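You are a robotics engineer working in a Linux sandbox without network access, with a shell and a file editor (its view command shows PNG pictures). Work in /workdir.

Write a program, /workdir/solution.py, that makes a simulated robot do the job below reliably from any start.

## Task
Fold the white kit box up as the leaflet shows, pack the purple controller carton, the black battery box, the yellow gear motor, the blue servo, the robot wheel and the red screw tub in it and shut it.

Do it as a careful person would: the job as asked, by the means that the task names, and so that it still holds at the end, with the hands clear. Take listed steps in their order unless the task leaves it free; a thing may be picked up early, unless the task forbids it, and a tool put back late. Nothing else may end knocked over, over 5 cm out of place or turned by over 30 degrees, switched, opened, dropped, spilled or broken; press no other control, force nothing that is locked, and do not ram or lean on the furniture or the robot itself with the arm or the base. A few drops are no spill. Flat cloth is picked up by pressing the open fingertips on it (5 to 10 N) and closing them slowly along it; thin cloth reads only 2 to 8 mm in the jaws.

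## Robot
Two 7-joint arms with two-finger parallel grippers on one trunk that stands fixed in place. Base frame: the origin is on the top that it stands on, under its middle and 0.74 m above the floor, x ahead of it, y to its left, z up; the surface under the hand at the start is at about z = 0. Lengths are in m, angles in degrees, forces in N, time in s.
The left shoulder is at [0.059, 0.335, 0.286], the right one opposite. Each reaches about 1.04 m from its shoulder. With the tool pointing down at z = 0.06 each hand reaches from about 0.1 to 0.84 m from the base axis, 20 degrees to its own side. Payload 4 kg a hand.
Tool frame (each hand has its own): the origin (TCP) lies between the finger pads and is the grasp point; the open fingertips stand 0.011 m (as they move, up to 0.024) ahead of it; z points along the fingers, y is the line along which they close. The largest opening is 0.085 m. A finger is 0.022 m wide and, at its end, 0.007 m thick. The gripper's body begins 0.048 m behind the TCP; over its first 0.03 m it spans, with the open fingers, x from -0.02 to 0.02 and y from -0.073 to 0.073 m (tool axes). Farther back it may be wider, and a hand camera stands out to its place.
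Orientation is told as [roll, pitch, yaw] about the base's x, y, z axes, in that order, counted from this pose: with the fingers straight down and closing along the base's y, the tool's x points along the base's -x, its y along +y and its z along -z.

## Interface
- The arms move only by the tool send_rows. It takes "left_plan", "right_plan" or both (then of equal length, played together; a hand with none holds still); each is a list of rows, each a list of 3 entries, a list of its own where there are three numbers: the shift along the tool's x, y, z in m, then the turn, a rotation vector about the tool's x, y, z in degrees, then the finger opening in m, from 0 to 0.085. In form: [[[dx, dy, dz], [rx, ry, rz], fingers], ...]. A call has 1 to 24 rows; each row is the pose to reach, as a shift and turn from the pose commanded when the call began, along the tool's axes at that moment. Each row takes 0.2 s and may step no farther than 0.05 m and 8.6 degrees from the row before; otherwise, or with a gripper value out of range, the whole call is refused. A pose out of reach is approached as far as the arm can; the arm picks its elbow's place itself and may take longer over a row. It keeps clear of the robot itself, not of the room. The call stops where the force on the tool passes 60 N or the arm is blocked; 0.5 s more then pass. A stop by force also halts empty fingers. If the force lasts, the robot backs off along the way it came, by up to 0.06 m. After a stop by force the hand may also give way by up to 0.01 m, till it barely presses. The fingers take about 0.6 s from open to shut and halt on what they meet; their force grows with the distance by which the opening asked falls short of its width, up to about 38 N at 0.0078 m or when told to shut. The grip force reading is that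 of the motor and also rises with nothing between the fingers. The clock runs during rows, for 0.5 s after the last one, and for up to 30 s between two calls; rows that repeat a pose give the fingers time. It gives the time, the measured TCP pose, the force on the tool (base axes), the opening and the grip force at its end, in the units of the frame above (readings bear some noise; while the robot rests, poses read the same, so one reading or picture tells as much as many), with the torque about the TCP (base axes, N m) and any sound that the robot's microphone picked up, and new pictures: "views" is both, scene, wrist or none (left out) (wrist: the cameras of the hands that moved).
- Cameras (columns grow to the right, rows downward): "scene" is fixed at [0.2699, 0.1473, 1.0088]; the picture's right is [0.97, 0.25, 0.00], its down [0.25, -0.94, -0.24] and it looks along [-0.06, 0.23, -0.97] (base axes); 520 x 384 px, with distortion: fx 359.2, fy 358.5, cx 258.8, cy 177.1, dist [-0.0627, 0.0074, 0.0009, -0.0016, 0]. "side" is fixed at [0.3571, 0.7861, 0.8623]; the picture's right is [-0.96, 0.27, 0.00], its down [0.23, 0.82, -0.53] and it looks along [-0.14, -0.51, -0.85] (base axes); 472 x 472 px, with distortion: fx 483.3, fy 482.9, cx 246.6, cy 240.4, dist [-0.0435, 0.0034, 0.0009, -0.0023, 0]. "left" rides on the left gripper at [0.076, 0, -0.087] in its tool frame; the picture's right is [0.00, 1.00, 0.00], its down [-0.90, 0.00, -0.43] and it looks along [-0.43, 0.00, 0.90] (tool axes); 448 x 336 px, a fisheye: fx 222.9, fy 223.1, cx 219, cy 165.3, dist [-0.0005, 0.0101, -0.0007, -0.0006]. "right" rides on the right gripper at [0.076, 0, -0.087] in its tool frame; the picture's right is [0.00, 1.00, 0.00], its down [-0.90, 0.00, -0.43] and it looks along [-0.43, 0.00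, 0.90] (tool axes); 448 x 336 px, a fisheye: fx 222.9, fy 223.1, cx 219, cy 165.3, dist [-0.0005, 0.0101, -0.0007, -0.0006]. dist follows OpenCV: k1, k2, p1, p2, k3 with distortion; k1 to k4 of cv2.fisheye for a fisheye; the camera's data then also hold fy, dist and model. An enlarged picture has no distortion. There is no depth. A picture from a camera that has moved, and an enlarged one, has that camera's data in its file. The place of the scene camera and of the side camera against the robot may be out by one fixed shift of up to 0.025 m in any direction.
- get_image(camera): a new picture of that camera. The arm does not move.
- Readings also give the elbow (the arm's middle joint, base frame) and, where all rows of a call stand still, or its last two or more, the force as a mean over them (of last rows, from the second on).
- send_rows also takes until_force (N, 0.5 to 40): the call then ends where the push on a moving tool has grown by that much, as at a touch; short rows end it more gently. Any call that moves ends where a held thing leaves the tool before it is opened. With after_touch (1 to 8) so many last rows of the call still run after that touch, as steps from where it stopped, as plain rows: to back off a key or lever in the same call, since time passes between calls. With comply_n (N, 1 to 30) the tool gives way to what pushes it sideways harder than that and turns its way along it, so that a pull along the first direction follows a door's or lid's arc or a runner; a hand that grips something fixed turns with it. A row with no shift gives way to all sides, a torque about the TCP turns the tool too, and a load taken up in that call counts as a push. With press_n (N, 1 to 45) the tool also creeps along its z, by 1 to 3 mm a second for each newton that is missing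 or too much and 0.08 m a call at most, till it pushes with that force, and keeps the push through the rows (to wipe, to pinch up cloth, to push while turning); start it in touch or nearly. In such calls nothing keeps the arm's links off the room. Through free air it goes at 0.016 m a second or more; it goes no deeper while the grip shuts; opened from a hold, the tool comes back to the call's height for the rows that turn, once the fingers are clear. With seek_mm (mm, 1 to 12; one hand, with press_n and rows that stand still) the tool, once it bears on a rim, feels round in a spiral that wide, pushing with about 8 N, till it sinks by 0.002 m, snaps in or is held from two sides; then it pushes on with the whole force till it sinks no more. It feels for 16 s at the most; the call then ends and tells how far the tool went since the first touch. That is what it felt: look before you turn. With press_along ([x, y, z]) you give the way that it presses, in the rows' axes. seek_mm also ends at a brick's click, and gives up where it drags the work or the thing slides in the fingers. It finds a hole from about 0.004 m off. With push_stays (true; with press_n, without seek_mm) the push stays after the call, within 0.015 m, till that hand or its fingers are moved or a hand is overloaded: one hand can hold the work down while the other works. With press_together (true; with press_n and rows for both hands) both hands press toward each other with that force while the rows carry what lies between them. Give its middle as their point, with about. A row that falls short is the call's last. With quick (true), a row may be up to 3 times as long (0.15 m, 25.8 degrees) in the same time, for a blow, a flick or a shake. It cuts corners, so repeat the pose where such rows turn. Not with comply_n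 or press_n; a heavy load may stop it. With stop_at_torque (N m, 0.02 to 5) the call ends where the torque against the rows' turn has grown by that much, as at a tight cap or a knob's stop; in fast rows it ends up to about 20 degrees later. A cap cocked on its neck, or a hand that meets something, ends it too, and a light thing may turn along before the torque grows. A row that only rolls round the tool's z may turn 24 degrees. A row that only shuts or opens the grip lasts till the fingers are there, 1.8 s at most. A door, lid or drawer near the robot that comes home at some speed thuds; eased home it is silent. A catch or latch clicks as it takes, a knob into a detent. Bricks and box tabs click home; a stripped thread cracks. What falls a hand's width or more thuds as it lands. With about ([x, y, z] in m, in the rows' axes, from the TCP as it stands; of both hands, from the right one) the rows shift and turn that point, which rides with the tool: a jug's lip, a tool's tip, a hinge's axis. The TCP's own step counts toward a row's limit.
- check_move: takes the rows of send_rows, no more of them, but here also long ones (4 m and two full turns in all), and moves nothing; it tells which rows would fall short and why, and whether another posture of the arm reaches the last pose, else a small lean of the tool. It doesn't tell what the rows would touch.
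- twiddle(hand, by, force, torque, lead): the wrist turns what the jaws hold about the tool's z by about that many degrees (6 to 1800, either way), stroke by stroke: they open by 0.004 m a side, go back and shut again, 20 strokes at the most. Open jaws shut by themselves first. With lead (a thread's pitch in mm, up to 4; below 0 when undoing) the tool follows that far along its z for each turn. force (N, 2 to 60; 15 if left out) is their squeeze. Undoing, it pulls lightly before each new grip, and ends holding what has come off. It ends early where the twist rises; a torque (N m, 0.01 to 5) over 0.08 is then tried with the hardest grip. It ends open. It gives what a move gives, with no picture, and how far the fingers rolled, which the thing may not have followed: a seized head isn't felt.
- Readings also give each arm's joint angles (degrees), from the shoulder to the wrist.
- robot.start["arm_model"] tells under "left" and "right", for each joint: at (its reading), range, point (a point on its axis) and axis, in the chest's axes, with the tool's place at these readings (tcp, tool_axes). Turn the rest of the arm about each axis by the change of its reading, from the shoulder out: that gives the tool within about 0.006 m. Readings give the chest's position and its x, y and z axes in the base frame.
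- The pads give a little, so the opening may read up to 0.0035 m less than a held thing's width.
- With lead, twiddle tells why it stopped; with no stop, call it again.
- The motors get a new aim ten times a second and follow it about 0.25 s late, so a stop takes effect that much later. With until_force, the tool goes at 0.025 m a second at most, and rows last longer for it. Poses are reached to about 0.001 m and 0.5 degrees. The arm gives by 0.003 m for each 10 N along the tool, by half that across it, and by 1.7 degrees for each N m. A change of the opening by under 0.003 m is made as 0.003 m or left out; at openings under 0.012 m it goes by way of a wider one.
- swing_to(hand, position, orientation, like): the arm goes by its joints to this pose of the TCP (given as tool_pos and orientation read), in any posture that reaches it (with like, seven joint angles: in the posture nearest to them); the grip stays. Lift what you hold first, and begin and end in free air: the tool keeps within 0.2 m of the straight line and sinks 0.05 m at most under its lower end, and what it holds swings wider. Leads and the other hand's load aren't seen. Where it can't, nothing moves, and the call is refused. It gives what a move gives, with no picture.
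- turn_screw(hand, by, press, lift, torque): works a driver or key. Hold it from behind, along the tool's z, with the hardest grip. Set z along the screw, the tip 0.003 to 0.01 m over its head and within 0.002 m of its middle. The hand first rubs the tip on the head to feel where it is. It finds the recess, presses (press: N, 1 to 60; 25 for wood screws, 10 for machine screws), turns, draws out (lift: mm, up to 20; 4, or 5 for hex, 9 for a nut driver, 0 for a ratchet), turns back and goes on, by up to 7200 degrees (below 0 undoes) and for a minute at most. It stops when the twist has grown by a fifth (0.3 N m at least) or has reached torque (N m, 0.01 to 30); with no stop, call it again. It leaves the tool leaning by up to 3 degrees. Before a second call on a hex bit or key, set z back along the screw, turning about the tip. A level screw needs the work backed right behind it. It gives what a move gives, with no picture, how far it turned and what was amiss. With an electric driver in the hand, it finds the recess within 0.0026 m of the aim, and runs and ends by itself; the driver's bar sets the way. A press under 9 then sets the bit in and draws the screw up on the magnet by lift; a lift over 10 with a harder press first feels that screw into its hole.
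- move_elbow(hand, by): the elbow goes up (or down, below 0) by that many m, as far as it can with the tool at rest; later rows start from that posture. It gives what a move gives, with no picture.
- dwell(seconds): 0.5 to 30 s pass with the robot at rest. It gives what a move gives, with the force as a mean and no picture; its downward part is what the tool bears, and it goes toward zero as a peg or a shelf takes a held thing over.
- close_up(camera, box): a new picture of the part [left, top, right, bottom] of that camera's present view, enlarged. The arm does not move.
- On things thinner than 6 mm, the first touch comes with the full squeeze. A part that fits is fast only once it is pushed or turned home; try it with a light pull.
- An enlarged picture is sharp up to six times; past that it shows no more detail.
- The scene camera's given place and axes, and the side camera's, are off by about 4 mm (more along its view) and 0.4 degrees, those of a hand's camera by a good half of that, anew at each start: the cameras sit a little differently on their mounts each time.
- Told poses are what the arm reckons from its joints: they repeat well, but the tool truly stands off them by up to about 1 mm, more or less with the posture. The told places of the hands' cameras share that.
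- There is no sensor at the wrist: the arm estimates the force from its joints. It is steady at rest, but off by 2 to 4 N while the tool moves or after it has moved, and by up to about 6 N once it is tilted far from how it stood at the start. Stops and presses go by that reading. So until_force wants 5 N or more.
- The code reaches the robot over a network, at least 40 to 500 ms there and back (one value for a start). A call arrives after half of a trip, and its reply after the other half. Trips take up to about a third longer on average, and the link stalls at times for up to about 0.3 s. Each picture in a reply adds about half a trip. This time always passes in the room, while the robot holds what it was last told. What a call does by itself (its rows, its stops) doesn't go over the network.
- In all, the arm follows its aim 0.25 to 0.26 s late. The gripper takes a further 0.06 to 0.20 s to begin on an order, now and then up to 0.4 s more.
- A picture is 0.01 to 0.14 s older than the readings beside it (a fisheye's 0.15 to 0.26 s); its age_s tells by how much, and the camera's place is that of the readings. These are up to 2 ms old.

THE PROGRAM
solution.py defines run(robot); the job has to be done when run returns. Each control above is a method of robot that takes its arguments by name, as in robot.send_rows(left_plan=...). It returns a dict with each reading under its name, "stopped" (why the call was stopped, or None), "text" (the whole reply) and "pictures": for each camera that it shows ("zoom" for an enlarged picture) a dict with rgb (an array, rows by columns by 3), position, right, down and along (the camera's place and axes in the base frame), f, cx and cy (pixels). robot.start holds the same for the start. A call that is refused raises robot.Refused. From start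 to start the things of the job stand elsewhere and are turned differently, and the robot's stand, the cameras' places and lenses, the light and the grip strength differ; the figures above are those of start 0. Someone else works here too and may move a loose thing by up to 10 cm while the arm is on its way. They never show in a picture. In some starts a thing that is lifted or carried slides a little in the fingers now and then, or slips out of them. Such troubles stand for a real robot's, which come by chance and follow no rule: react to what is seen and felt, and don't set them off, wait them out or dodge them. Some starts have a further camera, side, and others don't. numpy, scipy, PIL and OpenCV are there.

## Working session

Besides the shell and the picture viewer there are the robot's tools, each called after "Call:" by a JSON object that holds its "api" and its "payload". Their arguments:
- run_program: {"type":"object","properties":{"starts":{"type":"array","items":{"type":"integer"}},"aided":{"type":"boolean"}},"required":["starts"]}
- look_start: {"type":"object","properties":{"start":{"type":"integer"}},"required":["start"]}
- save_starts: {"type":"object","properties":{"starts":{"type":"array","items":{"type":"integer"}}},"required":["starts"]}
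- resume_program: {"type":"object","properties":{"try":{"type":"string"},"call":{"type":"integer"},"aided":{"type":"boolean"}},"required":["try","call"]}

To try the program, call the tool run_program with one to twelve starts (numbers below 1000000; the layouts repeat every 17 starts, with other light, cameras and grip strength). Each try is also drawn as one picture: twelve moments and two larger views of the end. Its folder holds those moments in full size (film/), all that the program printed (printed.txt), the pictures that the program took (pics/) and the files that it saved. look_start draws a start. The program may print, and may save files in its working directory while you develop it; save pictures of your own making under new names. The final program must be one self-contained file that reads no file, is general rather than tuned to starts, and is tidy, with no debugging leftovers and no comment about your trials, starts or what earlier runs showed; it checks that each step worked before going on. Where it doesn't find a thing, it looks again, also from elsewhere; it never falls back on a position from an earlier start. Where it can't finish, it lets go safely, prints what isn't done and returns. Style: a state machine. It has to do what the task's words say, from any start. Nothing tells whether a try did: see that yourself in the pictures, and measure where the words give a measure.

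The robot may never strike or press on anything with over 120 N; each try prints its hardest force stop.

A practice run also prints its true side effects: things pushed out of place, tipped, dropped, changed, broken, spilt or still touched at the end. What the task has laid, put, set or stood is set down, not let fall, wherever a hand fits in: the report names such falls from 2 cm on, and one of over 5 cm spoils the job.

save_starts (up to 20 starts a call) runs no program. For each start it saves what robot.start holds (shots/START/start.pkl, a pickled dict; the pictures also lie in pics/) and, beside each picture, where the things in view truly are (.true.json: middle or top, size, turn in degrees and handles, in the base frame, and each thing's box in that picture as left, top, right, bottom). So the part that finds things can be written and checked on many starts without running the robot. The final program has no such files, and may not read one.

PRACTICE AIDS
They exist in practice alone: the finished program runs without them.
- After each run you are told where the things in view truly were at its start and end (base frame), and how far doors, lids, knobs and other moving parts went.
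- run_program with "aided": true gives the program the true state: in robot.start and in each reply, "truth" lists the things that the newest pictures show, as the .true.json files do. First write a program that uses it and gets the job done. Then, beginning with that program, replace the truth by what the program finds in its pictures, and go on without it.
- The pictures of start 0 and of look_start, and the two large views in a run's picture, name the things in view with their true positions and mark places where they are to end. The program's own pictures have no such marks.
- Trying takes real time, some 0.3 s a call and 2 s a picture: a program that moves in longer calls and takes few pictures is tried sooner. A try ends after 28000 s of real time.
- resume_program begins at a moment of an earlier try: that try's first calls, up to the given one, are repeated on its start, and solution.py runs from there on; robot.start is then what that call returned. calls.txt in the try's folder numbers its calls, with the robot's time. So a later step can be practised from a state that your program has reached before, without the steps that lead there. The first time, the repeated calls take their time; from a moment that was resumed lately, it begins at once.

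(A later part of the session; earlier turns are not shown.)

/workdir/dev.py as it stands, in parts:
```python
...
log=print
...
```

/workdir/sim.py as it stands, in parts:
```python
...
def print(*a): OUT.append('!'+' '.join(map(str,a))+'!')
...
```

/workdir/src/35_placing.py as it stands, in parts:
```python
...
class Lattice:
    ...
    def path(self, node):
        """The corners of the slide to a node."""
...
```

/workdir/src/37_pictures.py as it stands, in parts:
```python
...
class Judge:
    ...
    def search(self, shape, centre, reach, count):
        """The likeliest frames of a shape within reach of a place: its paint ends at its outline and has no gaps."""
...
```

```bash
cd /workdir && cat src/30*.py
```

```text
# ---------------------------------------------------------------- strokes, in the box's frame

HOVER, LEANS = 0.10, (0, -12, 12, -24, 24, -35, 35)
EDGE_BITE = 0.005
STEADYING_FORCE, HOLDING_FORCE, SEATING_FORCE = 15, 24, 38
CURLED_OVER = 72
LID_PRESS, PROP = 0.062, vec(0.0752, 0.039)
FURTHEST = {"side": 182, "wing": 182, "flap": 132}


def tool_axes(along, x_axis):
    """Tool axes with the fingers pointing along one way and the camera's side as near as may be to another."""
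    along = unit(np.asarray(along, float))
    x_axis = unit(x_axis - along * (x_axis @ along))
    return np.c_[x_axis, np.cross(along, x_axis), along]


def corner_drop(axes):
    """How far the lowest corner of the shut fingertips lies under their middle."""
    return FINGER_HALF_WIDTH * abs(axes[2, 0]) + FINGER_THICKNESS * abs(axes[2, 1])


def lean_price(degrees, free=45.0):
    return 0.012 * (degrees / free) ** 2


def leaning_tools(leans, bearings=8, rolls=4):
    """Tool axes that lean from the upright by these angles, to all sides and with several rolls."""
    for lean in leans:
        for bearing in np.arange(bearings if lean else 1) * 360 / bearings:
            count = rolls if lean else 2 * rolls
            for roll in np.arange(count) * 360 / count:
                yield lean, turn(Z, bearing) @ turn(X, lean) @ turn(Z, roll) @ TOOL_DOWN


def pressing_rows(touch, axes, force):
    return [(*(touch + unit(Z - axes[:, 2]) * HOVER), 0, FAST), (*(touch + 0.008 * Z), 0, FAST), (*touch, 0, SLOW),
            (*touch, 0, 0.008, force)]


def flat_press(x, y, axes):
    return pressing_rows(vec(x, y, CARD + corner_drop(axes)), axes, HOLDING_FORCE)


def wall_press(x, axes):
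    """The middle of the fingers' ends bears on the top of the front wall."""
    slopes = np.abs(axes[:2, 2] / axes[2, 2])
    return pressing_rows(vec(x, -0.0725, HEIGHT + slopes @ (0.007, 0.003)), axes, STEADYING_FORCE)


def holds(spots, obstacles):
    """Ways to press the card down at one of these spots (x, y, price)."""
    return Options([Stroke(flat_press(x, y, axes), axes, price + lean_price(lean, 80))
                    for lean, axes in leaning_tools((0, 15, 30, 45)) for x, y, price in spots]).avoiding(obstacles)


def swept_blocks(folds, changes):
    """The standing panels before, during and after a fold."""
    blocks = standing_blocks(Frame(), folds)
    for change in changes:
        moving = [name for name in PANELS if carried_by(name, change)]
        blocks += standing_blocks(Frame(), {**folds, **change}, but=set(PANELS) - set(moving), lowest=0)
    return blocks


def edge_strokes(hinge, way, spots):
    """The shut fingers' narrow side leads along a way (outward, up, pace) across a crease."""
    strokes = []
    for (along, price), lean, facing in itertools.product(spots, LEANS, (1, -1)):
        axes = turn(X, lean) @ tool_axes(-Z, facing * X)
        rows = [(out + FINGER_HALF_WIDTH, along, up + corner_drop(axes), 0, pace) for out, up, pace in way]
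        strokes.append(Stroke(rows, axes, price + lean_price(lean)).placed(hinge))
    return Options(strokes)


def peel_way(length, pivot):
    """Bear on a flat panel's edge, take it up along its arc and let it spring back."""
    clear, radius = pivot + length + 0.009, length - EDGE_BITE
    arc = [(pivot + out, up, 0.007) for out, up in (polar(radius, angle) for angle in (8, 16, 30, 45, 60))]
    return [(clear, HOVER, FAST), (clear, 0.01, FAST), (clear, -0.002, SLOW), (pivot + radius, -0.0015, SLOW),
            *arc, (clear, arc[-1][1] - 0.006, EASY), (clear, 0.01, FAST)]


def flatten_strokes(name, folds):
    """Take a flat panel up and lay it over, so that it springs back to nearly upright."""
    panel, furthest = PANELS[name], FURTHEST[name.split()[-1]]
    way, radius = peel_way(panel.length, 0), panel.length - 0.014
    way.append((panel.length - 0.002, 0.003, EASY))
    for angle in np.linspace(30, furthest, 9):
        out, up = polar(radius, angle)
        way.append((out, up + 2 * CARD * max(angle - 90, 0) / 90, 0.007))
    way += way[-1:] * 4 + [(way[-1][0], 0.06, EASY), (way[-1][0], HOVER, FAST)]
    reach = {"wing": 0.02, "side": 0.03, "flap": 0.055}[name.split()[-1]]
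    spots = [(along, 0.05 * abs(along)) for along in np.linspace(-reach, reach, 5)]
    moving = [other for other in PANELS if carried_by(other, [name])]
    flat = {**folds, **{other: 172 if other == name else -85 for other in moving}}
    return edge_strokes(panel.hinge, way, spots).avoiding(standing_blocks(Frame(), flat, but=[name]))


def curl_strokes(folds):
    """Take the inner wall up and push it on till the front wall stands and the inner wall lies over the box."""
    wall, inner = PANELS["front wall"], PANELS["inner wall"]
    way = peel_way(inner.length + 0.002, wall.length + 0.0028)
    way += [(0.11, 0.002, EASY), (0.105, 0.007, SLOW), (0.098, 0.02, SLOW), (0.085, 0.028, SLOW), (0.07, 0.033, SLOW),
            (0.05, 0.045, SLOW), (0.025, 0.062, SLOW), (-0.007, 0.068, SLOW), (-0.028, 0.06, SLOW), (-0.02, 0.125, EASY)]
    spots = [(along, 0.05 * abs(along)) for along in (0, -0.022, 0.022)]
    moving = [other for other in PANELS if carried_by(other, ["front wall"])]
    return edge_strokes(wall.hinge, way, spots).avoiding(standing_blocks(Frame(), folds, but=moving))


def ear_strokes(side, end, folds):
    """The outer finger takes an ear round its crease, the inner one takes over and shuts it against the side.

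    The push is low and rising, or the ear's tip would dig into the card under it."""
    out, ahead = (-X if side == "left" else X), (-Y if end == "front" else Y)
    corner = out * (HALF_X - CARD / 2) + ahead * 0.0722
    way, parts = in_parts(
        fold=[(-0.012, 0.024, HOVER, 0.067, FAST), (-0.012, 0.024, 0.016, 0.067, 0.025), (-0.05, 0.028, 0.017, 0.06, EASY),
              (-0.072, 0.031, 0.022, 0.06, SLOW), (-0.08, 0.022, 0.026, 0.05, SLOW), (-0.078, -0.004, 0.03, 0.04, SLOW),
              (-0.05, -0.004, 0.03, 0.012, 0.008), (-0.042, 0.005, 0.031, 0.012, SLOW), (-0.038, 0.005, 0.031, 0.066, EASY),
              (-0.036, -0.033, 0.028, 0.064, 0.007), (-0.024, -0.033, 0.026, 0.03, 0.007),
              (-0.012, -0.033, 0.026, 0.016, CREEP), *[(-0.004, -0.033, 0.026, 0.004, CREEP)] * 2],
        leave=[(-0.045, -0.033, 0.026, 0.044, 0.008), (-0.045, -0.033, HOVER, 0.044, 0.02)])
    strokes = []
    for lean, tilt, facing in itertools.product((0, -12, 15, 28, 40), (0, -10, 10), (1, -1)):
        axes = tool_axes(-Z - ahead * np.tan(np.radians(lean)) - out * np.tan(np.radians(tilt)), facing * ahead)
        back = FINGER_HALF_WIDTH + max(0.0, -0.026 * np.tan(np.radians(lean)))
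        rows = [(*(corner + out * (pad + width / 2) + ahead * (lead + back) + Z * up), width, pace)
                for pad, lead, up, width, pace in way]
        strokes.append(Stroke(rows, axes, lean_price(lean, 60 if lean > 0 else 25) + lean_price(tilt, 18), **parts))
    moving = [name for name in PANELS if name in (f"{side} side", f"{side} {end} ear")]
    return Options(strokes).avoiding(standing_blocks(Frame(), folds, but=moving))


def lock_strokes(folds):
    """One finger rolls the inner wall over the ears, the other keeps the front wall up, and the jaws shut the two.

    An open finger curls up when its back is pushed, so the jaws stay shut till the inner wall is nearly level.
    The way is that of the inner finger's pad: outward, up, the opening, the tool's slant and the pace."""
    if folds.get("wall top", 0) + folds.get("inner wall", 0) < CURLED_OVER:
        straddle = [(0.075, 0.13, 0, 0, FAST), (0.075, 0.068, 0, 0, FAST), (0.03, 0.076, 0, 0, SLOW),
                    (0.003, 0.083, 0, 0, SLOW), (-0.018, 0.076, 0, 0, SLOW), (-0.028, 0.064, 0, 0, SLOW),
                    (-0.028, 0.063, 0.062, 0, SLOW), (-0.032, 0.045, 0.062, 0, SLOW), (-0.032, 0.045, 0.047, 0, CREEP)]
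    else:
        straddle = [(-0.024, 0.14, 0.084, 26, FAST), (-0.024, 0.07, 0.084, 26, EASY), (-0.072, 0.082, 0.084, 26, SLOW),
                    (-0.039, 0.066, 0.047, 26, SLOW)]
    way, parts = in_parts(
        straddle=straddle,
        tuck=[(-0.034, 0.044, 0.038, 0, SLOW), (-0.031, 0.023, 0.035, 0, SLOW), (-0.022, 0.013, 0.026, 0, SLOW),
              (-0.015, 0.009, 0.018, 0, CREEP)],
        squeeze=[(-0.002, 0.009, 0, 0, SLOW)] * 4, ease=[(-0.0045, 0.009, 0.005, 0, FAST)],
        release=[(-0.0125, 0.009, 0.02, 0, SLOW)] * 2, leave=[(-0.0125, HOVER, 0.02, 0, 0.02)])
    strokes = []
    for along, lean, facing in itertools.product((0, -0.03, 0.03, -0.06, 0.06), LEANS, (1, -1)):
        upright = turn(X, lean) @ tool_axes(-Z, facing * Y)
        rows = [(*(vec(pad, along, up + corner_drop(upright)) + turn(Y, slant) @ X * width / 2), width, pace)
                for pad, up, width, slant, pace in way]
        axes = [turn(Y, slant) @ upright for *_, slant, _ in way]
        stroke = Stroke(rows, axes, lean_price(lean, 55) + 0.03 * abs(along), **parts)
        strokes.append(stroke.placed(PANELS["front wall"].hinge))
    moving = [other for other in PANELS if carried_by(other, ["front wall"]) or "front ear" in other]
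    return Options(strokes).avoiding(standing_blocks(Frame(), folds, but=moving))


def seating_holds(obstacles):
    """Hold the floor down, then press on the inner edge of the front wall's top, which sends the tabs home."""
    strokes = []
    for end, lean, slant, roll in itertools.product((1, -1), (0, 15, 30, 42), (-3, -15), range(0, 360, 90)):
        rolled = turn(Z, roll) @ TOOL_DOWN
        top = vec(end * 0.08, -0.072, 0.0546 + corner_drop(turn(Y, lean) @ rolled))
        for x, y, aside, back in ((0.015, 0.045, 22, 0), (0.015, 0.045, 22, -14), (0, 0.05, 10, 20), (0.04, 0.035, 15, 0)):
            low = turn(Y, end * min(lean, aside)) @ turn(X, slant - back) @ rolled
            high = turn(Y, end * lean) @ turn(X, slant) @ rolled
            hold = flat_press(end * x, y, low)
            rows, parts = in_parts(
                hold=hold, cross=hold[1::-1] + [(*(top + 0.04 * Z), 0, 0.025)], hover=[(*(top + 0.006 * Z), 0, EASY)],
                touch=[(*top, 0, SLOW, STEADYING_FORCE)], seat=[(*top, 0, SLOW, SEATING_FORCE)] * 3,
                leave=[(*(top + 0.06 * Z), 0, 0.02)])
            axes = [low] * (len(hold) + 2) + [high] * (len(rows) - len(hold) - 2)
            strokes.append(Stroke(rows, axes, lean_price(lean, 80) + lean_price(slant, 35), **parts))
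    return Options(strokes).avoiding(obstacles, keys=slice(2))


def wall_grips(folds):
    """Ways to take hold of a standing wall."""
    walls = [(name, along) for name in SIDES if folds.get(name, 0) > 60 for along in (0, -0.04, 0.04)]
    walls += [("front wall", along) for along in (0, -0.06, 0.06) if folds.get("inner wall", 0) > 80]
    strokes = []
    for (name, along), lean, facing in itertools.product(walls, (0, -18, 18, -36, 36), (1, -1)):
        out = -0.0024 if name == "front wall" else 0.0
        rows = [(out, along, HOVER, 0.036, FAST), (out, along, 0.026, 0.036, EASY), (out, along, 0.026, 0, SLOW)]
        strokes.append(Stroke(rows, turn(X, lean) @ tool_axes(-Z, facing * Y), lean_price(lean, 70) + 0.05 * abs(along),
                              wall=name).placed(PANELS[name].hinge))
    held = {name for name, _ in walls} | {"inner wall", "wall top"}
    return Options(strokes).avoiding(standing_blocks(Frame(), folds, but=held)) if strokes else None


def on_lid(back_wall, lid, along, above=0.0):
    """The place (y, z) of a point on the lid's outer face, so far from its crease."""
    frame = panel_frames(Frame(), {"back wall": back_wall, "lid": lid})["lid"]
    return frame(PANELS["lid"].crease + vec(0, along, -CARD / 2 - above))[1:]


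def raise_strokes():
    """Pinch the tuck flap and take the lid up by it; the tool turns less than the lid, the flap's crease does the rest."""
    flap, strokes = PANELS["tuck flap"], []
    way = [(0, 0, 88, 0.09, 0.06, FAST), (0, 0, 88, 0.014, 0.06, EASY), (0, 0, 88, 0.014, 0.01, SLOW), (0, 0, 88, 0.014, 0, SLOW)]
    way += [(88 * share, 0, 88 - 46 * share, 0.014, 0, 0.012) for share in np.linspace(0, 1, 7)]
    way += [(88, 0, 42, 0.014, 0, 0.012), (66, 0, 52, 0.014, 0, 0.012), (44, 0, 60, 0.014, 0, 0.012), (44, 0, 60, 0.014, 0.06, SLOW), (44, 0, 60, 0.075, 0.06, EASY)]
    frames = [panel_frames(Frame(), {"back wall": back_wall, "lid": lid, "tuck flap": tuck})["tuck flap"]
              for back_wall, lid, tuck, *_ in way]
    for along, lean, facing in itertools.product((0, -0.035, 0.035), (0, -15, 15, -30, 30), (1, -1)):
        grip = turn(Z, lean) @ tool_axes(-Y, facing * X)
        sunk = FINGER_HALF_WIDTH * abs(grip[1, 0])
        rows = [(*frame(flap.crease + vec(along, out + sunk, 0)), width, pace)
                for frame, (*_, out, width, pace) in zip(frames, way)]
        strokes.append(Stroke(rows, [frame.axes @ grip for frame in frames], lean_price(lean) + 0.05 * abs(along)))
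    return Options(strokes)


def wall_holds(folds):
    """Ways to keep the packed box from sliding and tipping while its lid comes up."""
    lid = standing_blocks(Frame(), {**folds, "back wall": 90, "lid": 10},
                          but=[name for name in PANELS if not carried_by(name, ["lid"])])
    return Options([Stroke(wall_press(x, axes), axes, lean_price(lean, 60) + 0.03 * abs(x))
                    for lean, axes in leaning_tools((0, 20, 38)) for x in (0, -0.06, 0.06)]).avoiding(lid)


def shut_strokes(folds):
    """The shut fingers lay the lid over from behind. Then they part: the front one presses the lid down and the rear
    one props the back wall, which would fall back as the tuck flap is pushed in.

    The way is that of the front fingertip: its place, the opening, the tool's slant and the pace."""
    back_wall, lid, behind = folds["back wall"], folds.get("lid", 0), vec(*polar(FINGER_THICKNESS, -30))
    if back_wall + lid < 50:
        rest, grasp = np.clip(back_wall + 0.7 * lid, 11, 26), behind + (0.004, 0)
        way = [(on_lid(*angles, PANELS["lid"].length) - polar(0.023, 90 - slant) + grasp, 0, slant, 0.008)
               for *angles, slant in ((rest - 1, 0, 38), (rest + 12, 0, 38), (42, 1, 35), (54, 3, 30))]
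        way += [(on_lid(*place) + behind, 0, slant, 0.008)
                for *place, slant in ((70, 7, 0.124, 30), (86, 10, 0.12, 30), (90, 20, 0.095, 35), (90, 33, 0.07, 36))]
        way = [(way[0][0] + (0.036, 0.085), 0, 15, FAST), (way[0][0] + (0.024, 0), 0, 38, 0.015)] + way
    else:
        near = on_lid(back_wall, lid, 0.068, 0.015) + behind
        way = [(near + (0.06, 0.06), 0, 45, FAST), (near, 0, 45, 0.015)]
    way += [(on_lid(90, 42, LID_PRESS, 0.0015), width, 36, 0.008) for width in (0, 0.083, 0.083)]

    def propped(lid, pace):
        span = PROP - on_lid(90, lid, LID_PRESS)
        return PROP - span, np.linalg.norm(span), np.degrees(np.arctan2(-span[1], span[0])), pace

    way, parts = in_parts(
        lay_over=way, lower=[(on_lid(90, 54, LID_PRESS), 0.083, 36, 0.002), propped(65, 0.002), propped(65, SLOW)],
        guide=[propped(82, 0.0015)], press=[propped(91.5, CREEP), propped(91.5, SLOW)],
        leave=[(propped(91.5, 0)[0] + (0.004, 0.02), 0.08, 13, SLOW), ((0.07, 0.16), 0.08, 20, 0.015),
               ((0.14, 0.22), 0.08, 20, 0.025)])
    strokes = []
    for lean, facing in itertools.product(LEANS, (1, -1)):
        upright = turn(Y, lean) @ tool_axes(-Z, facing * X)
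        aside, drop = -FINGER_HALF_WIDTH * np.sign(lean) * np.cos(np.radians(lean)), corner_drop(upright)
        rows = [(aside, *(place + vec(*polar(width / 2, -slant)) + polar(drop, 90 - slant)), width, pace)
                for place, width, slant, pace in way]
        strokes.append(Stroke(rows, [turn(X, -slant) @ upright for _, _, slant, _ in way], lean_price(lean, 55), **parts))
    return Options(strokes)


def tuck_strokes():
    """Steady the box while the lid is laid over; then the fingers' narrow side pushes the tuck flap's edge in and
    guides it down behind the front wall. The way is that of the fingertips' rear edge: y, z and the pace."""
    way = [(-0.125, 0.098, 0.015), (-0.104, 0.09, EASY), (-0.088, 0.074, CREEP), (-0.076, 0.064, CREEP),
           (-0.058, 0.063, CREEP), (-0.0605, 0.063, CREEP), (-0.08, 0.066, CREEP), (-0.125, 0.15, 0.02)]
    strokes = []
    for slant, lean, facing in itertools.product((10, 19), LEANS, (1, -1)):
        upright = turn(Y, lean) @ tool_axes(-Z, facing * Y)
        holding, pushing = turn(X, 33) @ upright, turn(X, slant) @ upright
        middle = vec(0, *polar(-FINGER_HALF_WIDTH, slant)) + Z * (corner_drop(upright) + 0.0002 * (slant - 10))
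        hold, tuck = wall_press(0, holding), [(*(middle + (0, y, z)), 0, pace) for y, z, pace in way]
        rows, parts = in_parts(hold=hold, wait=[hold[1][:4] + (SLOW,), tuck[0]], push=tuck[1:5], guide=tuck[5:6],
                               leave=tuck[6:])
        axes = [holding] * (len(hold) + 1) + [pushing] * len(way)
        strokes.append(Stroke(rows, axes, lean_price(lean, 55) + lean_price(slant, 40), **parts))
    return Options(strokes)


CAMERA_ON_TOOL, CLEAREST_SIGHT = vec(0.076, 0, -0.087), turn(Y, 8)


def viewpoints(target, distance, width, earlier, blockers):
    """Poses from which the hand's camera sees a place, past spheres that might hide it and unlike earlier ones."""
    strokes = []
    for lean, sight in leaning_tools((0, 20, 40), 8, 6):
        axes, camera = sight @ CLEAREST_SIGHT, target - distance * sight[:, 2]
        line = np.linspace(camera, target, 8)
        gap = (np.linalg.norm(line[:, None] - blockers[:, :3], axis=-1) - blockers[:, 3]).min()
        price = 0.004 * lean / 40 + 0.15 * max(0.09 - gap, 0)
        price += sum(0.02 * np.exp(-np.sum((axes - other) ** 2) / 2.5) for other in earlier)
        strokes.append(Stroke([(*(camera + axes @ (Z * tip_ahead(width) - CAMERA_ON_TOOL)), width, FAST)], axes, price))
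    return Options(strokes)


# ---------------------------------------------------------------- the things to pack

Kind = collections.namedtuple("Kind", "length width height round slot")
KINDS = {
    "purple controller carton": Kind(0.054, 0.034, 0.018, False, (0.048, -0.025)),
    "black battery box": Kind(0.052, 0.028, 0.017, False, (-0.048, 0.03)),
    "yellow gear motor": Kind(0.072, 0.022, 0.020, False, (0.003, -0.022)),
    "blue servo": Kind(0.042, 0.034, 0.016, False, (0.052, 0.034)),
    "robot wheel": Kind(0.042, 0.042, 0.018, True, (-0.046, -0.027)),
    "red screw tub": Kind(0.037, 0.037, 0.019, True, (0.0, 0.04)),
}
GRIP_LEANS = (0, -15, 15, -30, 30)
TRAY_FLOOR = 0.004


def item_strokes(kind, leans, turns, rows, price=0.0):
    """Ways down to a thing that lies along x: rows of height, opening and pace."""
    strokes = []
    for lean, yaw in itertools.product(leans, turns):
        axes = turn(Z, yaw) @ turn(Y, lean) @ TOOL_DOWN
        tip = axes[:, 2] * (1, 1, 0) * 0.007 + Z * (0.003 + corner_drop(axes))
        strokes.append(Stroke([(*(tip + Z * up), width, pace) for up, width, pace in rows], axes,
                              price + lean_price(lean), lean=lean, yaw=yaw))
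    return strokes


def pick_strokes(kind, leans, by_its_ends):
    turns, strokes = range(90 * by_its_ends, 360, 30 if kind.round else 180), []
    span = kind.length if by_its_ends else kind.width
    for wide, price in ((min(span + 0.024, WIDEST), 0.0), (span + 0.011, 0.008)):
        rows = [(HOVER, wide, FAST), (0.035, wide, FAST), (0, wide, EASY), (0, span - 0.004, SLOW)]
        strokes += item_strokes(kind, leans, turns, rows, price)
    return Options([stroke.placed(Frame(Z * TRAY_FLOOR)) for stroke in strokes])


def slot_of(kind):
    return Frame((*kind.slot, CARD), turn(Z, 90))


def place_strokes(kind, leans, slot):
    wide = kind.width + 0.008
    rows = [(HOVER, 0, FAST), (0.07, 0, 0.02), (0, 0, 0.02), (0, wide, FAST), (HOVER, wide, 0.02)]
    return Options([stroke.placed(slot) for stroke in item_strokes(kind, leans, (0, 180), rows)])


def stowing_strokes(kind, leans, folds):
    return place_strokes(kind, leans, slot_of(kind)).avoiding(standing_blocks(Frame(), folds), allowance=0.022, weight=3)
```

```bash
cd /workdir && ls runs | tail -12; ./F.sh 067 97 | cut -c1-260 | sed -n 1,90p
```

```text
066_start83
067_start88
067_start91
067_start92
067_start93
067_start94
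067_start95
067_start96
067_start97
067_start98
067_start99
simTraceback (most recent call last):
  File "<stdin>", line 2, in <module>
FileNotFoundError: [Errno 2] No such file or directory: 'runs/067_97/log.txt'
```

```bash
cd /workdir && cat dev.py | head -120; cat RR.sh mk.sh F.sh
```

```text
# ======== dev only
import time as _time, traceback as _tb, pickle as _pk, io as _io, zlib as _zl, base64 as _b64
def print(*a):
    open('log.txt','a').write(' '.join(str(x) for x in a)+'\n')
log=print
np.set_printoptions(precision=4,suppress=True,linewidth=200); cv2.setNumThreads(1)
ALIAS={'left lid wing':'left wing','right lid wing':'right wing','lid flap':'tuck flap'}
ab=lambda k:''.join(w[0] for w in k.split())+k[-1]*(k=='lid')
SNAP=None
class _P(_pk.Pickler):
    def persistent_id(s,o): return o.__name__ if isinstance(o,type) and globals().get(o.__name__) is o else None
class _U(_pk.Unpickler):
    def persistent_load(s,n): return globals()[n]
def snap_of(j):
    e=j.eyes; rd={k:v for k,v in j.hands.reading.items() if k not in('pictures','text','truth')}
    d=dict(n=j.robot.n,failures=dict(j.placer.failures),reading=rd,aim=j.hands.aim,things=j.planner.things,T=j.robot.T,
           eyes={k:v for k,v in vars(e).items() if k not in('robot','hands') and not callable(v) or isinstance(v,Frame)},
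           job={k:v for k,v in vars(j).items() if k not in('robot','planner','hands','eyes','placer','plan') and not callable(v)})
    b=_io.BytesIO(); _P(b).dump(d); return _zl.compress(b.getvalue())
def load_snap(raw): return _U(_io.BytesIO(_zl.decompress(raw))).load()
def restore(spy,d):
    spy.start={**d['reading'],**spy.start,'pictures':dict.fromkeys(d['eyes']['fixed'])}; spy.n=d['n']; spy.T={**d['T'],**spy.T}
    j=Job(spy); vars(j.eyes).update(d['eyes']); vars(j).update(d['job']); j.hands.aim=d['aim']; j.planner.things=d['things']
    j.placer.table,j.placer.tray=j.eyes.table,j.eyes.tray; j.placer.failures.update(d.get('failures',{}))
    if not hasattr(j.eyes.tracker,'fast'):
        j.eyes.tracker.fast=set()
        if 'inner wall' not in j.todo: j.eyes.tracker.fasten(LOCKED)
    return j
class Spy:
    def __init__(s,r): s.r=r; s.start=dict(r.start); s.Refused=r.Refused; s.T={}; s.fresh={}; s.n=0; s.np=0; s.take(r.start)
    def take(s,rep):
        got={ALIAS.get(t['name'].replace('white kit box ',''),t['name'].replace('white kit box ','')):t for t in rep.get('truth') or []}; s.T.update(got); s.fresh.update(got)
    def __getattr__(s,k):
        f=getattr(s.r,k)
        def g(**kw):
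            try: rep=f(**kw)
            except s.Refused as e: log('   refused',k,str(e)[:150],kw if k=='swing_to' else ''); raise
            s.n+=1
            if k in('send_rows','swing_to'):
                with open('moves.pkl','ab') as fh: _pk.dump((s.n,k,kw,{q:v for q,v in rep.items() if q not in('pictures','truth','text')}),fh)
            if k=='get_image': s.np+=1; s.take(rep)
            else: s.fresh={}
            if rep.get('stopped'): log('   stopped',k,rep['stopped'][:200])
            for key in rep:
                if 'sound' in key or 'heard' in key: log('   sound',rep[key])
            return rep
        return g
def box_err(j):
    r=j.robot; t=r.fresh.get('white kit box'); tr=j.eyes.tracker; out='box %d,%d,%d d%.1f'%(*(tr.box.origin[:2]*1000),tr.box.yaw,tr.doubt()*1000)
    if t: out+=' err %.1f,%.1f,%.1f'%(*((tr.box.origin[:2]-t['centre'][:2])@tr.box.axes[:2,:2]*1000),wrap(tr.box.yaw-t['yaw']))+(' TILT %s'%t['tilt'] if t['tilt']>1 else '')
    return out
def fold_err(j,only=None):
    f=j.eyes.tracker.folds; T=j.robot.fresh
    return ' '.join('%s=%d/%s'%(ab(k),round(f[k]),round(T[k]['now']) if k in T else '?') for k in f if (only and k in only) or (k in T and abs(f[k]-T[k]['now'])>6))
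def truth(j,*names,cams=('scene',)):
    for c in cams: j.robot.get_image(camera=c)
    T=j.robot.fresh; t=T.get('white kit box'); b=j.box
    return ' '.join('%s=%s'%(ab(k),round(T[k]['now']) if k in T else '?') for k in names)+(' box %.1f,%.1f,%.1f t%s'%(*(b.local(t['centre'])[:2]*1000),wrap(t['yaw']-b.yaw),t['tilt']) if t else '')
def params(c):
    if not c: return ''
    a=c.stroke.axes[0]; return '%s z%s x%s @%s'%(c.hand[0],a[:,2].round(1)[:2],a[:,0].round(1)[:2],(c.stroke.rows[-1 if c.stroke.rows[-1,5] else 2,:2]*1000).round().astype(int))
def instrument(j):
    last=[-1]; before={}
    def wrap_state(n):
        f=getattr(j,n)
        def g(*a,**k):
            t0=_time.process_time(); step=j.step
            if n=='choose' and last[0]!=j.robot.n: last[0]=j.robot.n; open('snap_%d.z'%j.robot.n,'wb').write(snap_of(j))
            if n not in('choose',): log('%s %s t=%d call=%d'%(n.upper(),j.step,j.hands.reading['time'],j.robot.n),
                'm%d %s | %s'%(j.plan[0]*1000,params(j.plan[1]),params(j.plan[2])) if n=='fold' else '')
            if n=='check': before.clear(); before.update(j.robot.T)
            r=f(*a,**k); dt=_time.process_time()-t0
            if n=='check':
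                T=j.robot.T; own=outcomes(step)[-1]; b,c=before.get('white kit box'),T.get('white kit box')
                side=' '.join('%s:%d>%d'%(ab(k),before[k]['now'],T[k]['now']) for k in PANELS if k in T and k in before and k not in own and abs(T[k]['now']-before[k]['now'])>7)
                log('   ->','OK' if step not in j.todo else 'FAILED',fold_err(j,own),'pinch',j.pinched,'moved %d,%d'%(1000*np.hypot(*np.subtract(c['centre'],b['centre'])[:2]),wrap(c['yaw']-b['yaw'])) if b else '',side,
                    'votes',(j.eyes.votes-j.eyes.votes.max()).round().astype(int))
            if dt>8: log('   cpu',n,round(dt))
            return r
        setattr(j,n,g)
    for n in 'survey choose slide fold lock shut check seek fetch unblock stow put_back count recover give_up'.split(): wrap_state(n)
    fb=j.eyes.follow_box
    def follow_box(views,*a,**k):
        r=fb(views,*a,**k); log('    ',''.join(v.camera[:2] for v in views),r,box_err(j),fold_err(j)); return r
    j.eyes.follow_box=follow_box
    fi=j.eyes.find_item
    def find_item(name,views,*a,**k):
        r=fi(name,views,*a,**k); t=j.robot.fresh.get(name); f=j.eyes.items.get(name)
        if t and 'motor' in name: t={**t,'centre':Frame.on_table(*t['centre'][:2],t['yaw'])(-0.009*X).round(3)}
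        log('     item',name.split()[-1],views[0].camera,r,'err %.1f,%.1f,%d'%(*((f.origin[:2]-t['centre'][:2])*1000),wrap(f.yaw-t['yaw'],180)*(not KINDS[name].round)) if r and t else f.origin[:2] if r else t and t['centre'],'TILT %s'%t['tilt'] if t and t['tilt']>3 else ''); return r
    j.eyes.find_item=find_item
    mv=j.placer.move
    def move(*a):
        r=mv(*a); log('     move',r and (r[1].hand,r[1].stroke.note,len(r[0]),r[0][-1].origin[:2].round(3),round(r[0][-1].yaw))); return r
    j.placer.move=move
    RES=[]; up=j.eyes.tracker.__class__.update
    def update(self,judge):
        r=up(self,judge); t=j.robot.fresh.get('white kit box')
        if t: RES.append((self.box.origin[:2],self.box.yaw,t['centre'],t['yaw'],len(j.todo))); _pk.dump(RES,open('res.pkl','wb'))
        return r
    j.eyes.tracker.__class__.update=update
class Enough(BaseException): pass
def run(robot):
    try:
        snaps=[load_snap(_b64.b64decode(x)) for x in ([SNAP] if isinstance(SNAP,str) else SNAP or [])]
        j=restore(Spy(robot),min(snaps,key=lambda d:np.abs(np.subtract(d['reading']['left_joint angles']+d['reading']['right_joint angles'],robot.start['left_joint angles']+robot.start['right_joint angles'])).sum() if 'left_joint angles' in robot.start else np.abs(np.subtract([d['reading'][h+'_tool_pos'] for h in HANDS],[robot.start['pictures'].get(h,{'position':d['reading'][h+'_tool_pos']})['position'] for h in HANDS])).sum())) if SNAP else Job(Spy(robot))
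        instrument(j)
        if SNAP: j.survey=j.choose
        dev_hook(j); j.run()
        log('END t=%d'%j.hands.reading['time'])
    except Enough: log('ENOUGH')
    except Exception: log(_tb.format_exc())
def stop_before(j,*names):
    f=j.choose
    def choose():
        if j.todo and set(j.stages()[0])&set(names): raise Enough
        return f()
    j.choose=choose
#!/bin/bash
# ./RR.sh "55_34:222 55_42:206" [eN.py] : build solution.py that resumes from whichever of these snapshots fits
cd /workdir; L=$1; shift
cat src/[1-5]*.py dev.py "$@" > solution.py; echo "SNAP=[" >> solution.py
for a in $L; do r=${a%%:*}; c=${a##*:}; d=runs/$(printf %03d $((10#${r%%_*})))_start${r##*_}; echo "'$(base64 -w0 $d/snap_$c.z)'," >> solution.py; echo $d $c; done
echo "]" >> solution.py
python3 -c "import ast;ast.parse(open('solution.py').read())"
#!/bin/bash
cd /workdir; cat src/[1-5]*.py dev.py "$@" > solution.py; python3 -c "import ast;ast.parse(open('solution.py').read())"
#!/bin/bash
# short log: states, verdicts, troubles
n=${1:-$(ls runs | tail -1 | cut -c1-3)}
for d in runs/${n}_${2:-*}; do python3 - "$d" <<'P'
import sys,re
L=open(sys.argv[1]+'/log.txt').read().splitlines(); out=[]; ab=lambda k:''.join(w[0] for w in k.split())
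for l in L:
    m=re.match(r'([A-Z_]+) (.*?) t=(\d+) call=(\d+)',l)
    if m:
        st,step,t,c=m.groups()
        if st in("CHECK","STOW","SHUT"): continue
        out.append({'FOLD':'','FETCH':'+'}.get(st,st.lower()+':')+(ab(step) if st in('FOLD','FETCH') else '')+'@'+c)
    elif l.startswith('   ->'):
        if 'FAILED' in l: out.append('\n  !!'+l.strip()[:170]+'\n')
    elif re.match(r'     [a-z]+ (seen|unseen) ',l):
        e=re.search(r'err (\S+?),(\S+?),',l)
        if e and max(abs(float(x)) for x in e.groups())>3.5 and len(out)>1 and ' seen' in l: out.append('\n  ?'+l.strip()[:150]+'\n')
    elif l.startswith('     item'):
        e=re.search(r'err (\S+?),(\S+?),(\S+)',l)
        if 'False' in l or 'TILT' in l or e and (max(abs(float(x)) for x in e.groups()[:2])>4 or abs(float(e.group(3)))>9): out.append('\n  ?'+l.strip()[:150]+'\n')
    elif l.startswith('     move') and 'None' not in l or l.startswith('   cpu') or l.startswith('   refused swing'): pass
    else: out.append('\n  '+l.strip()[:(12 if l.startswith('END') else 200)]+'\n')
print('#',sys.argv[1],re.sub(r'\n\s*\n','\n',' '.join(out)).rstrip())
P
done
```

```bash
cd /workdir && ./F.sh 067 start97 | cut -c1-400; grep -n "call=" runs/067_start97/log.txt | sed -n 20,60p | cut -c1-150 | head -60; awk '/LOCK/{f=1} f' runs/067_start97/log.txt | head -70 | cut -c1-220
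```

```text
# runs/067_start97 survey:@0 slide:@31 ls@47 slide:@64 slide:@73 rs@82 slide:@105 lfe@115 rbe@135 slide:@157 rfe@167 slide:@184 slide:@194 lbe@203 slide:@220 fw@230 slide:@246 iw@257 lock:@270 
  sound click, click
 lw@286 slide:@304 tf@313 slide:@335 slide:@347 slide:@355 rw@363 slide:@382 bw@393 
  !!-> FAILED bw=2/? pinch None moved 6,1  votes [    0 -1939 -2998 -1067]
 slide:@413 slide:@422 bw@430 
  !!-> FAILED bw=2/? pinch None moved 3,0  votes [   0 -374 -743 -159]
 slide:@448 slide:@457 bw@466 seek:@488 +ygm@497 +rst@519 +bbb@542 +rw@563 +bs@585 
  ?risc seen box -56,177,54 d1.5 err -3.9,-2.9,-0.4 wt=90/78 iw=90/101 lbe=82/94 rbe=85/94
  ?risc seen box -56,177,54 d1.2 err -3.8,-3.0,-0.3 wt=90/78 iw=90/101 lbe=83/94 rbe=85/94
 +pcc@617 
  stopped send_rows stopped in row 4 (right hand): the force on the tool changed by as much as was asked; the commanded pose now lies on the row's line, as far along as the tool got
 count:@640 l@645 
  The box is folded, packed and shut.
  END t=1481
70:CHECK left back ear t=463 call=216 
73:SLIDE front wall t=463 call=220 
78:FOLD front wall t=491 call=230 m9 l z[0.6 0. ] x[0. 1.] @[ -22 -207] | r z[-0.  -0.3] x[0. 1.] @[30  0]
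81:CHECK front wall t=527 call=242 
84:SLIDE inner wall t=527 call=246 
89:FOLD inner wall t=564 call=257 m7 r z[0. 0.] x[1. 0.] @[  60 -105] | l z[0.3 0.2] x[-0.  1.] @[-15  45]
92:LOCK inner wall t=604 call=270 
94:CHECK inner wall t=637 call=282 
97:FOLD left wing t=637 call=286 m12 l z[ 0.  -0.4] x[1. 0.] @[-163  236] | r z[0.  0.5] x[-0.  -0.9] @[-30 150]
100:CHECK left wing t=675 call=300 
103:SLIDE right wing t=675 call=304 
107:FOLD tuck flap t=698 call=313 m9 r z[0. 0.] x[0. 1.] @[  0 335] | l z[0.5 0.5] x[-0.7  0.7] @[ 75 150]
110:CHECK tuck flap t=741 call=331 
113:SLIDE right wing t=741 call=335 
117:SLIDE right wing t=767 call=347 
121:SLIDE right wing t=785 call=355 
125:FOLD right wing t=802 call=363 m-6 l z[ 0.  -0.6] x[1. 0.] @[163 216] | r z[0.  0.3] x[ 1. -0.] @[-30 200]
128:CHECK right wing t=843 call=378 
131:SLIDE back wall t=843 call=382 
135:FOLD back wall t=885 call=393 m3 l z[ 0.3 -0. ] x[-1. -0.] @[  0 270] | r z[0.  0.6] x[ 1. -0.] @[  0 -72]
138:CHECK back wall t=931 call=408 
141:SLIDE back wall t=935 call=413 
145:SLIDE back wall t=958 call=422 
149:FOLD back wall t=976 call=430 m6 l z[ 0.3 -0. ] x[-1. -0.] @[  0 270] | r z[-0.4  0.4] x[-0.6  0.6] @[  0 -72]
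152:CHECK back wall t=1015 call=443 
155:SLIDE back wall t=1018 call=448 
159:SLIDE back wall t=1037 call=457 
163:FOLD back wall t=1055 call=466 m-1 l z[ 0.3 -0. ] x[-1. -0.] @[  0 270] | r z[-0.4  0.4] x[-0.6  0.6] @[  0 -72]
166:CHECK back wall t=1094 call=479 
170:SEEK purple controller carton t=1100 call=488 
177:FETCH yellow gear motor t=1123 call=497 
180:STOW yellow gear motor t=1150 call=508 
183:FETCH red screw tub t=1174 call=519 
186:STOW red screw tub t=1197 call=531 
189:FETCH black battery box t=1217 call=542 
192:STOW black battery box t=1240 call=552 
195:FETCH robot wheel t=1258 call=563 
198:STOW robot wheel t=1275 call=572 
201:FETCH blue servo t=1302 call=585 
204:STOW blue servo t=1319 call=594 
206:STOW blue servo t=1352 call=608 
LOCK inner wall t=604 call=270 
   sound click, click
CHECK inner wall t=637 call=282 
     leriscsi seen box 142,164,62 d0.7 err -0.7,-2.8,0.2 lfe=97/90
   -> OK fw=92/90 wt=90/89 iw=90/91 pinch None moved 1,-1 lfe:99>89 votes [-19246 -10850  -7532      0]
FOLD left wing t=637 call=286 m12 l z[ 0.  -0.4] x[1. 0.] @[-163  236] | r z[0.  0.5] x[-0.  -0.9] @[-30 150]
     lerisc seen box 142,163,62 d0.7 err -1.2,-3.0,0.2 
     le seen box 141,163,62 d1.1 err -1.0,-2.6,0.2 
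CHECK left wing t=675 call=300 
     leriscsi seen box 142,162,61 d0.9 err -1.4,-3.3,-0.6 
   -> OK lw=92/93 pinch None moved 1,0  votes [-2656 -3158 -3141 -1998 -1804     0]
SLIDE right wing t=675 call=304 
     move ('right', {'wall': 'front wall'}, 8, array([0.178, 0.144]), 86)
     risc seen box 141,162,61 d0.7 err -1.7,-2.9,-0.5 
     risc seen box 180,146,86 d1.0 err -0.4,-2.4,-0.7 
FOLD tuck flap t=698 call=313 m9 r z[0. 0.] x[0. 1.] @[  0 335] | l z[0.5 0.5] x[-0.7  0.7] @[ 75 150]
     rilesc seen box 178,146,86 d0.8 err -0.8,-0.7,-0.5 
     ri seen box 177,145,86 d1.1 err -1.2,0.5,-0.5 
CHECK tuck flap t=741 call=331 
     leriscsi seen box 181,148,87 d0.8 err -0.5,-2.8,0.4 
   -> OK tf=60/65 pinch None moved 2,0  votes [-7368 -6057 -4233 -1912     0]
SLIDE right wing t=741 call=335 
     move ('right', {'wall': 'front wall'}, 3, array([0.182, 0.166]), 92)
     risc seen box 181,148,87 d0.7 err -0.7,-2.1,0.3 
     risc seen box 184,166,92 d1.0 err -0.6,-1.7,0.1 
SLIDE right wing t=767 call=347 
     move ('right', {'wall': 'front wall'}, 4, array([0.167, 0.131]), 82)
     risc seen box 184,166,92 d0.9 err -0.5,-1.4,0.0 
     risc seen box 169,131,81 d1.0 err -0.1,-1.3,-0.0 wt=90/83
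SLIDE right wing t=785 call=355 
     move ('right', {'wall': 'front wall'}, 4, array([0.196, 0.158]), 92)
     risc seen box 169,131,81 d0.9 err -0.1,-1.3,-0.0 wt=90/83
     risc seen box 198,158,91 d1.1 err -0.2,-2.0,-0.5 wt=90/82 iw=90/98
FOLD right wing t=802 call=363 m-6 l z[ 0.  -0.6] x[1. 0.] @[163 216] | r z[0.  0.3] x[ 1. -0.] @[-30 200]
     lerisc seen box 198,158,91 d0.8 err -0.6,-2.2,-0.4 
     le unseen box 197,158,91 d1.3 err -0.4,-2.0,-0.5 
CHECK right wing t=843 call=378 
     leriscsi seen box 196,158,91 d0.8 err 0.3,-0.1,-0.4 
   -> OK rw=94/93 pinch None moved 1,0 tf:65>51 votes [-5888 -4918 -2682  -301  -705     0]
SLIDE back wall t=843 call=382 
     move ('left', {'wall': 'front wall'}, 13, array([-0.016,  0.176]), 82)
     lesc seen box 196,158,91 d0.8 err 0.6,-0.2,-0.3 wt=90/82 iw=90/98
     lesc seen box -13,175,81 d1.1 err -0.1,-2.8,-0.5 wt=90/80 iw=90/99
FOLD back wall t=885 call=393 m3 l z[ 0.3 -0. ] x[-1. -0.] @[  0 270] | r z[0.  0.6] x[ 1. -0.] @[  0 -72]
     lerisc seen box -13,175,81 d0.9 err -0.4,-2.1,-0.5 wt=90/80 iw=90/99
     le seen box -14,175,81 d1.2 err -0.3,-2.7,0.7 wt=90/80 iw=90/99
CHECK back wall t=931 call=408 
     leriscsi seen box -22,175,80 d0.9 err -1.7,-0.8,-1.1 wt=90/80 iw=90/99
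   -> FAILED bw=2/? pinch None moved 6,1  votes [    0 -1939 -2998 -1067]
SLIDE back wall t=935 call=413 
     move ('right', {'wall': 'front wall'}, 3, array([-0.022,  0.175]), 76)
     risc seen box -21,175,81 d0.7 err -1.2,-1.3,-0.9 wt=90/80 iw=90/99
     risc seen box -20,174,76 d1.0 err -1.4,-2.1,0.1 wt=90/79 iw=90/100
SLIDE back wall t=958 call=422 
     move ('right', {'wall': 'front wall'}, 7, array([-0.047,  0.183]), 56)
     risc seen box -20,174,76 d0.9 err -1.5,-1.8,0.2 wt=90/79 iw=90/100
     risc seen box -43,181,56 d1.1 err -0.6,-3.1,0.1 wt=90/78 iw=90/101
FOLD back wall t=976 call=430 m6 l z[ 0.3 -0. ] x[-1. -0.] @[  0 270] | r z[-0.4  0.4] x[-0.6  0.6] @[  0 -72]
     lerisc seen box -44,182,55 d0.9 err -0.3,-2.5,-0.0 wt=90/78 iw=90/101
     le unseen box -44,182,55 d1.4 err -0.1,-2.3,-0.1 wt=90/78 iw=90/101
CHECK back wall t=1015 call=443 
     leriscsi seen box -48,184,55 d1.0 err -1.4,-1.2,-0.4 wt=90/78 iw=90/101
   -> FAILED bw=2/? pinch None moved 3,0  votes [   0 -374 -743 -159]
SLIDE back wall t=1018 call=448 
     move ('left', {'wall': 'left side'}, 2, array([-0.058,  0.175]), 56)
     lesc seen box -49,183,55 d0.8 err -1.7,-1.1,-0.6 wt=90/78 iw=90/101 lbe=83/94
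     lesc seen box -56,173,54 d1.1 err -1.6,-1.7,-0.3 wt=90/78 iw=90/101 lbe=83/94
SLIDE back wall t=1037 call=457 
     move ('left', {'wall': 'left side'}, 2, array([-0.048,  0.183]), 55)
     lesc seen box -56,173,54 d0.9 err -1.7,-1.7,-0.3 wt=90/78 iw=90/101 lbe=83/94
```

```bash
cd /workdir && for d in runs/06[4-7]_*; do python3 - $d <<'P'
import sys,re,os
p=sys.argv[1]+'/log.txt'
if not os.path.exists(p): sys.exit()
L=open(p).read().splitlines()
on=False; n=0; m=0; last=''
for l in L:
    if 'OK fw=' in l and 'iw=90/' in l: on=True; first=re.search(r'wt=\S+ iw=\S+',l).group(0)
    if on and "'wall': 'front wall'" in l: n+=1
    if on and "side'" in l: m+=1
    r=re.search(r'wt=90/\d+( iw=90/\d+)?',l)
    if on and r: last=r.group(0)
if on: print(sys.argv[1],first,'front',n,'side',m,'last',last)
P
done; ls runs/067_start97; cat runs/067_start97/printed.txt | tail -20
```

```text
runs/065_start83 wt=90/93 iw=90/86 front 0 side 0 last wt=90/93 iw=90/86
runs/066_start83 wt=90/93 iw=90/86 front 0 side 0 last wt=90/93 iw=90/86
runs/067_start88 wt=90/91 iw=90/88 front 1 side 1 last wt=90/91 iw=90/88
runs/067_start91 wt=90/90 iw=90/89 front 1 side 1 last wt=90/90 iw=90/89
runs/067_start92 wt=90/91 iw=90/88 front 3 side 0 last wt=90/91 iw=90/88
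runs/067_start93 wt=90/90 iw=90/90 front 1 side 3 last wt=90/90 iw=90/90
runs/067_start94 wt=90/96 iw=90/83 front 2 side 2 last wt=90/96 iw=90/83
runs/067_start95 wt=90/92 iw=90/88 front 0 side 2 last wt=90/92 iw=90/88
runs/067_start96 wt=90/89 iw=90/90 front 0 side 1 last wt=90/89 iw=90/90
runs/067_start97 wt=90/89 iw=90/91 front 7 side 2 last wt=90/78 iw=90/101
runs/067_start99 wt=90/94 iw=90/85 front 4 side 0 last wt=90/94 iw=90/85
calls.txt
film
film.png
log.txt
moves.pkl
pics
printed.txt
res.pkl
snap_105.z
snap_115.z
snap_135.z
snap_157.z
snap_167.z
snap_184.z
snap_194.z
snap_203.z
snap_220.z
snap_230.z
snap_246.z
snap_257.z
snap_286.z
snap_304.z
snap_31.z
snap_313.z
snap_335.z
snap_347.z
snap_355.z
snap_363.z
snap_382.z
snap_393.z
snap_413.z
snap_422.z
snap_430.z
snap_448.z
snap_457.z
snap_466.z
snap_47.z
snap_488.z
snap_497.z
snap_519.z
snap_542.z
snap_563.z
snap_585.z
snap_608.z
snap_617.z
snap_64.z
snap_645.z
snap_668.z
snap_73.z
snap_82.z
solution.py
```

```bash
cd /workdir && cat src/10*.py | sed -n 60,199p
```

```text
    def __call__(self, points):
        return np.asarray(points, float) @ self.axes.T + self.origin

    def local(self, points):
        return (np.asarray(points, float) - self.origin) @ self.axes

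    def __matmul__(self, other):
        return Frame(self(other.origin), self.axes @ other.axes)

    def moved(self, dx, dy, dyaw=0.0):
        return self @ Frame.on_table(dx, dy, dyaw)


def apart(a, b, points):
    return np.linalg.norm(a(points) - b(points), axis=-1).max()


class Block:
    """An obstacle: a box between two corners of a frame."""

    def __init__(self, frame, low, high):
        low, high = np.minimum(low, high), np.maximum(low, high)
        self.frame, self.half = Frame(frame((low + high) / 2), frame.axes), (high - low) / 2

    def distance(self, points):
        d = np.abs(self.frame.local(points)) - self.half
        out = np.maximum(d, 0)
        return np.sqrt(np.einsum("...i,...i", out, out)) + np.minimum(d.max(-1), 0)


class Post:
    """An obstacle: an upright cylinder."""

    def __init__(self, x, y, radius, foot, top):
        self.x, self.y, self.radius, self.foot, self.top = x, y, radius, foot, top

    def distance(self, points):
        a = np.hypot(points[..., 0] - self.x, points[..., 1] - self.y) - self.radius
        b = np.maximum(points[..., 2] - self.top, self.foot - points[..., 2])
        return np.hypot(np.maximum(a, 0), np.maximum(b, 0)) + np.minimum(np.maximum(a, b), 0)


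def clearance(obstacles, points, radii=0.0):
    """The least distance of spheres (last but one axis) from the obstacles."""
    least = np.full(points.shape[:-2], 1.0)
    for obstacle in obstacles:
        least = np.minimum(least, (obstacle.distance(points) - radii).min(-1, initial=1.0))
    return least


# ---------------------------------------------------------------- the blank
# Box frame: origin under the middle of the floor, x to the box's right, y towards the lid.

CARD = 0.0016
HALF_X, HALF_Y, HEIGHT = 0.101, 0.0745, 0.054


class Panel:
    """A piece of the blank: its parent, a point of its crease, the way it lies from there, its outline (mm)."""

    def __init__(self, parent, crease, outward, outline):
        self.parent = parent
        self.outline = np.c_[np.array(outline, float) / 1000, np.full(len(outline), CARD / 2)]
        self.outward = vec(*outward, 0)
        self.crease = vec(crease[0] / 1000, crease[1] / 1000, CARD / 2)
        self.length = ((self.outline - self.crease) @ self.outward).max()
        self.hinge = Frame(self.crease * (1, 1, 0), np.c_[self.outward, np.cross(Z, self.outward), Z])

    def bend(self, degrees):
        axes = turn(np.cross(self.outward, Z), degrees)
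        return Frame(self.crease - axes @ self.crease, axes)


def mirrored(half):
    return half + [(-x, y) for x, y in reversed(half)]


def blank_panels():
    panels = {
        "floor": Panel(None, (0, 0), (1, 0), mirrored([(101, -74.8), (101, 74.3)])),
        "front wall": Panel("floor", (0, -74.8), (0, -1), mirrored([(102, -74.8), (102, -127.8)])),
        "wall top": Panel("front wall", (0, -127.8), (0, -1), mirrored([(99, -127.8), (99, -132.6)])),
        "inner wall": Panel("wall top", (0, -132.6), (0, -1), mirrored(
            [(99, -132.6), (96, -184.7), (74, -184.7), (72, -186.7), (41, -186.7), (39, -184.7)])),
        "back wall": Panel("floor", (0, 74.3), (0, 1), mirrored([(101.7, 74.3), (101.7, 127.7)])),
        "lid": Panel("back wall", (0, 127.7), (0, 1), mirrored([(97.3, 127.7), (97.3, 269.7)])),
        "tuck flap": Panel("lid", (0, 269.7), (0, 1), mirrored([(93.3, 269.7), (81.6, 315)])),
    }
    side = [(101, -72.5), (154.2, -72.5), (154.2, 72.5), (101, 72.5)]
    ear = [(103.4, 72.2), (152.6, 72.2), (152.6, 112.8), (142.8, 132.4), (103.4, 132.4)]
    wing = [(97.3, 134.3), (107.3, 136.8), (116.8, 143.2), (125, 153), (134.2, 167.3), (143.2, 184.8),
            (143.2, 248), (97.3, 266.3)]
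    for name, s in (("left", -1), ("right", 1)):
        panels[name + " side"] = Panel("floor", (s * 101, 0), (s, 0), [(s * x, y) for x, y in side])
        for end, e in (("front", -1), ("back", 1)):
            panels[f"{name} {end} ear"] = Panel(name + " side", (s * 128, e * 72.2), (0, e),
                                                [(s * x, e * y) for x, y in ear])
        panels[name + " wing"] = Panel("lid", (s * 97.3, 216.5), (s, 0), [(s * x, y) for x, y in wing])
    return panels


PANELS = blank_panels()
FLOOR_CORNERS = PANELS["floor"].outline


def panel_frames(box, folds):
    """Where each panel is, for the box's frame and its creases' angles."""
    frames = {None: box}
    for name, panel in PANELS.items():
        frames[name] = frames[panel.parent] @ panel.bend(folds.get(name, 0.0))
    return frames


def standing_blocks(box, folds, but=(), lowest=0.01):
    """The panels that are off the table, as obstacles."""
    frames = panel_frames(box, folds)
    return [Block(frames[name], panel.outline.min(0) - CARD / 2, panel.outline.max(0) + CARD / 2)
            for name, panel in PANELS.items()
            if name not in but and frames[name](panel.outline)[:, 2].max() > lowest]


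def dense_outline(outline, step):
    ends = np.roll(outline, -1, 0)
    counts = np.ceil(np.linalg.norm(ends - outline, axis=1) / step).astype(int)
    return np.concatenate([np.linspace(a, b, n, endpoint=False) for a, b, n in zip(outline, ends, counts)])


RIMS = {name: dense_outline(panel.outline, 0.02) for name, panel in PANELS.items()}


def carried_by(name, creases):
    return name is not None and (name in creases or carried_by(PANELS[name].parent, creases))


def rim_points(box, folds, moved_by=("floor",)):
    frames = panel_frames(box, folds)
    return np.concatenate([frames[name](rim) for name, rim in RIMS.items() if carried_by(name, moved_by)])
```

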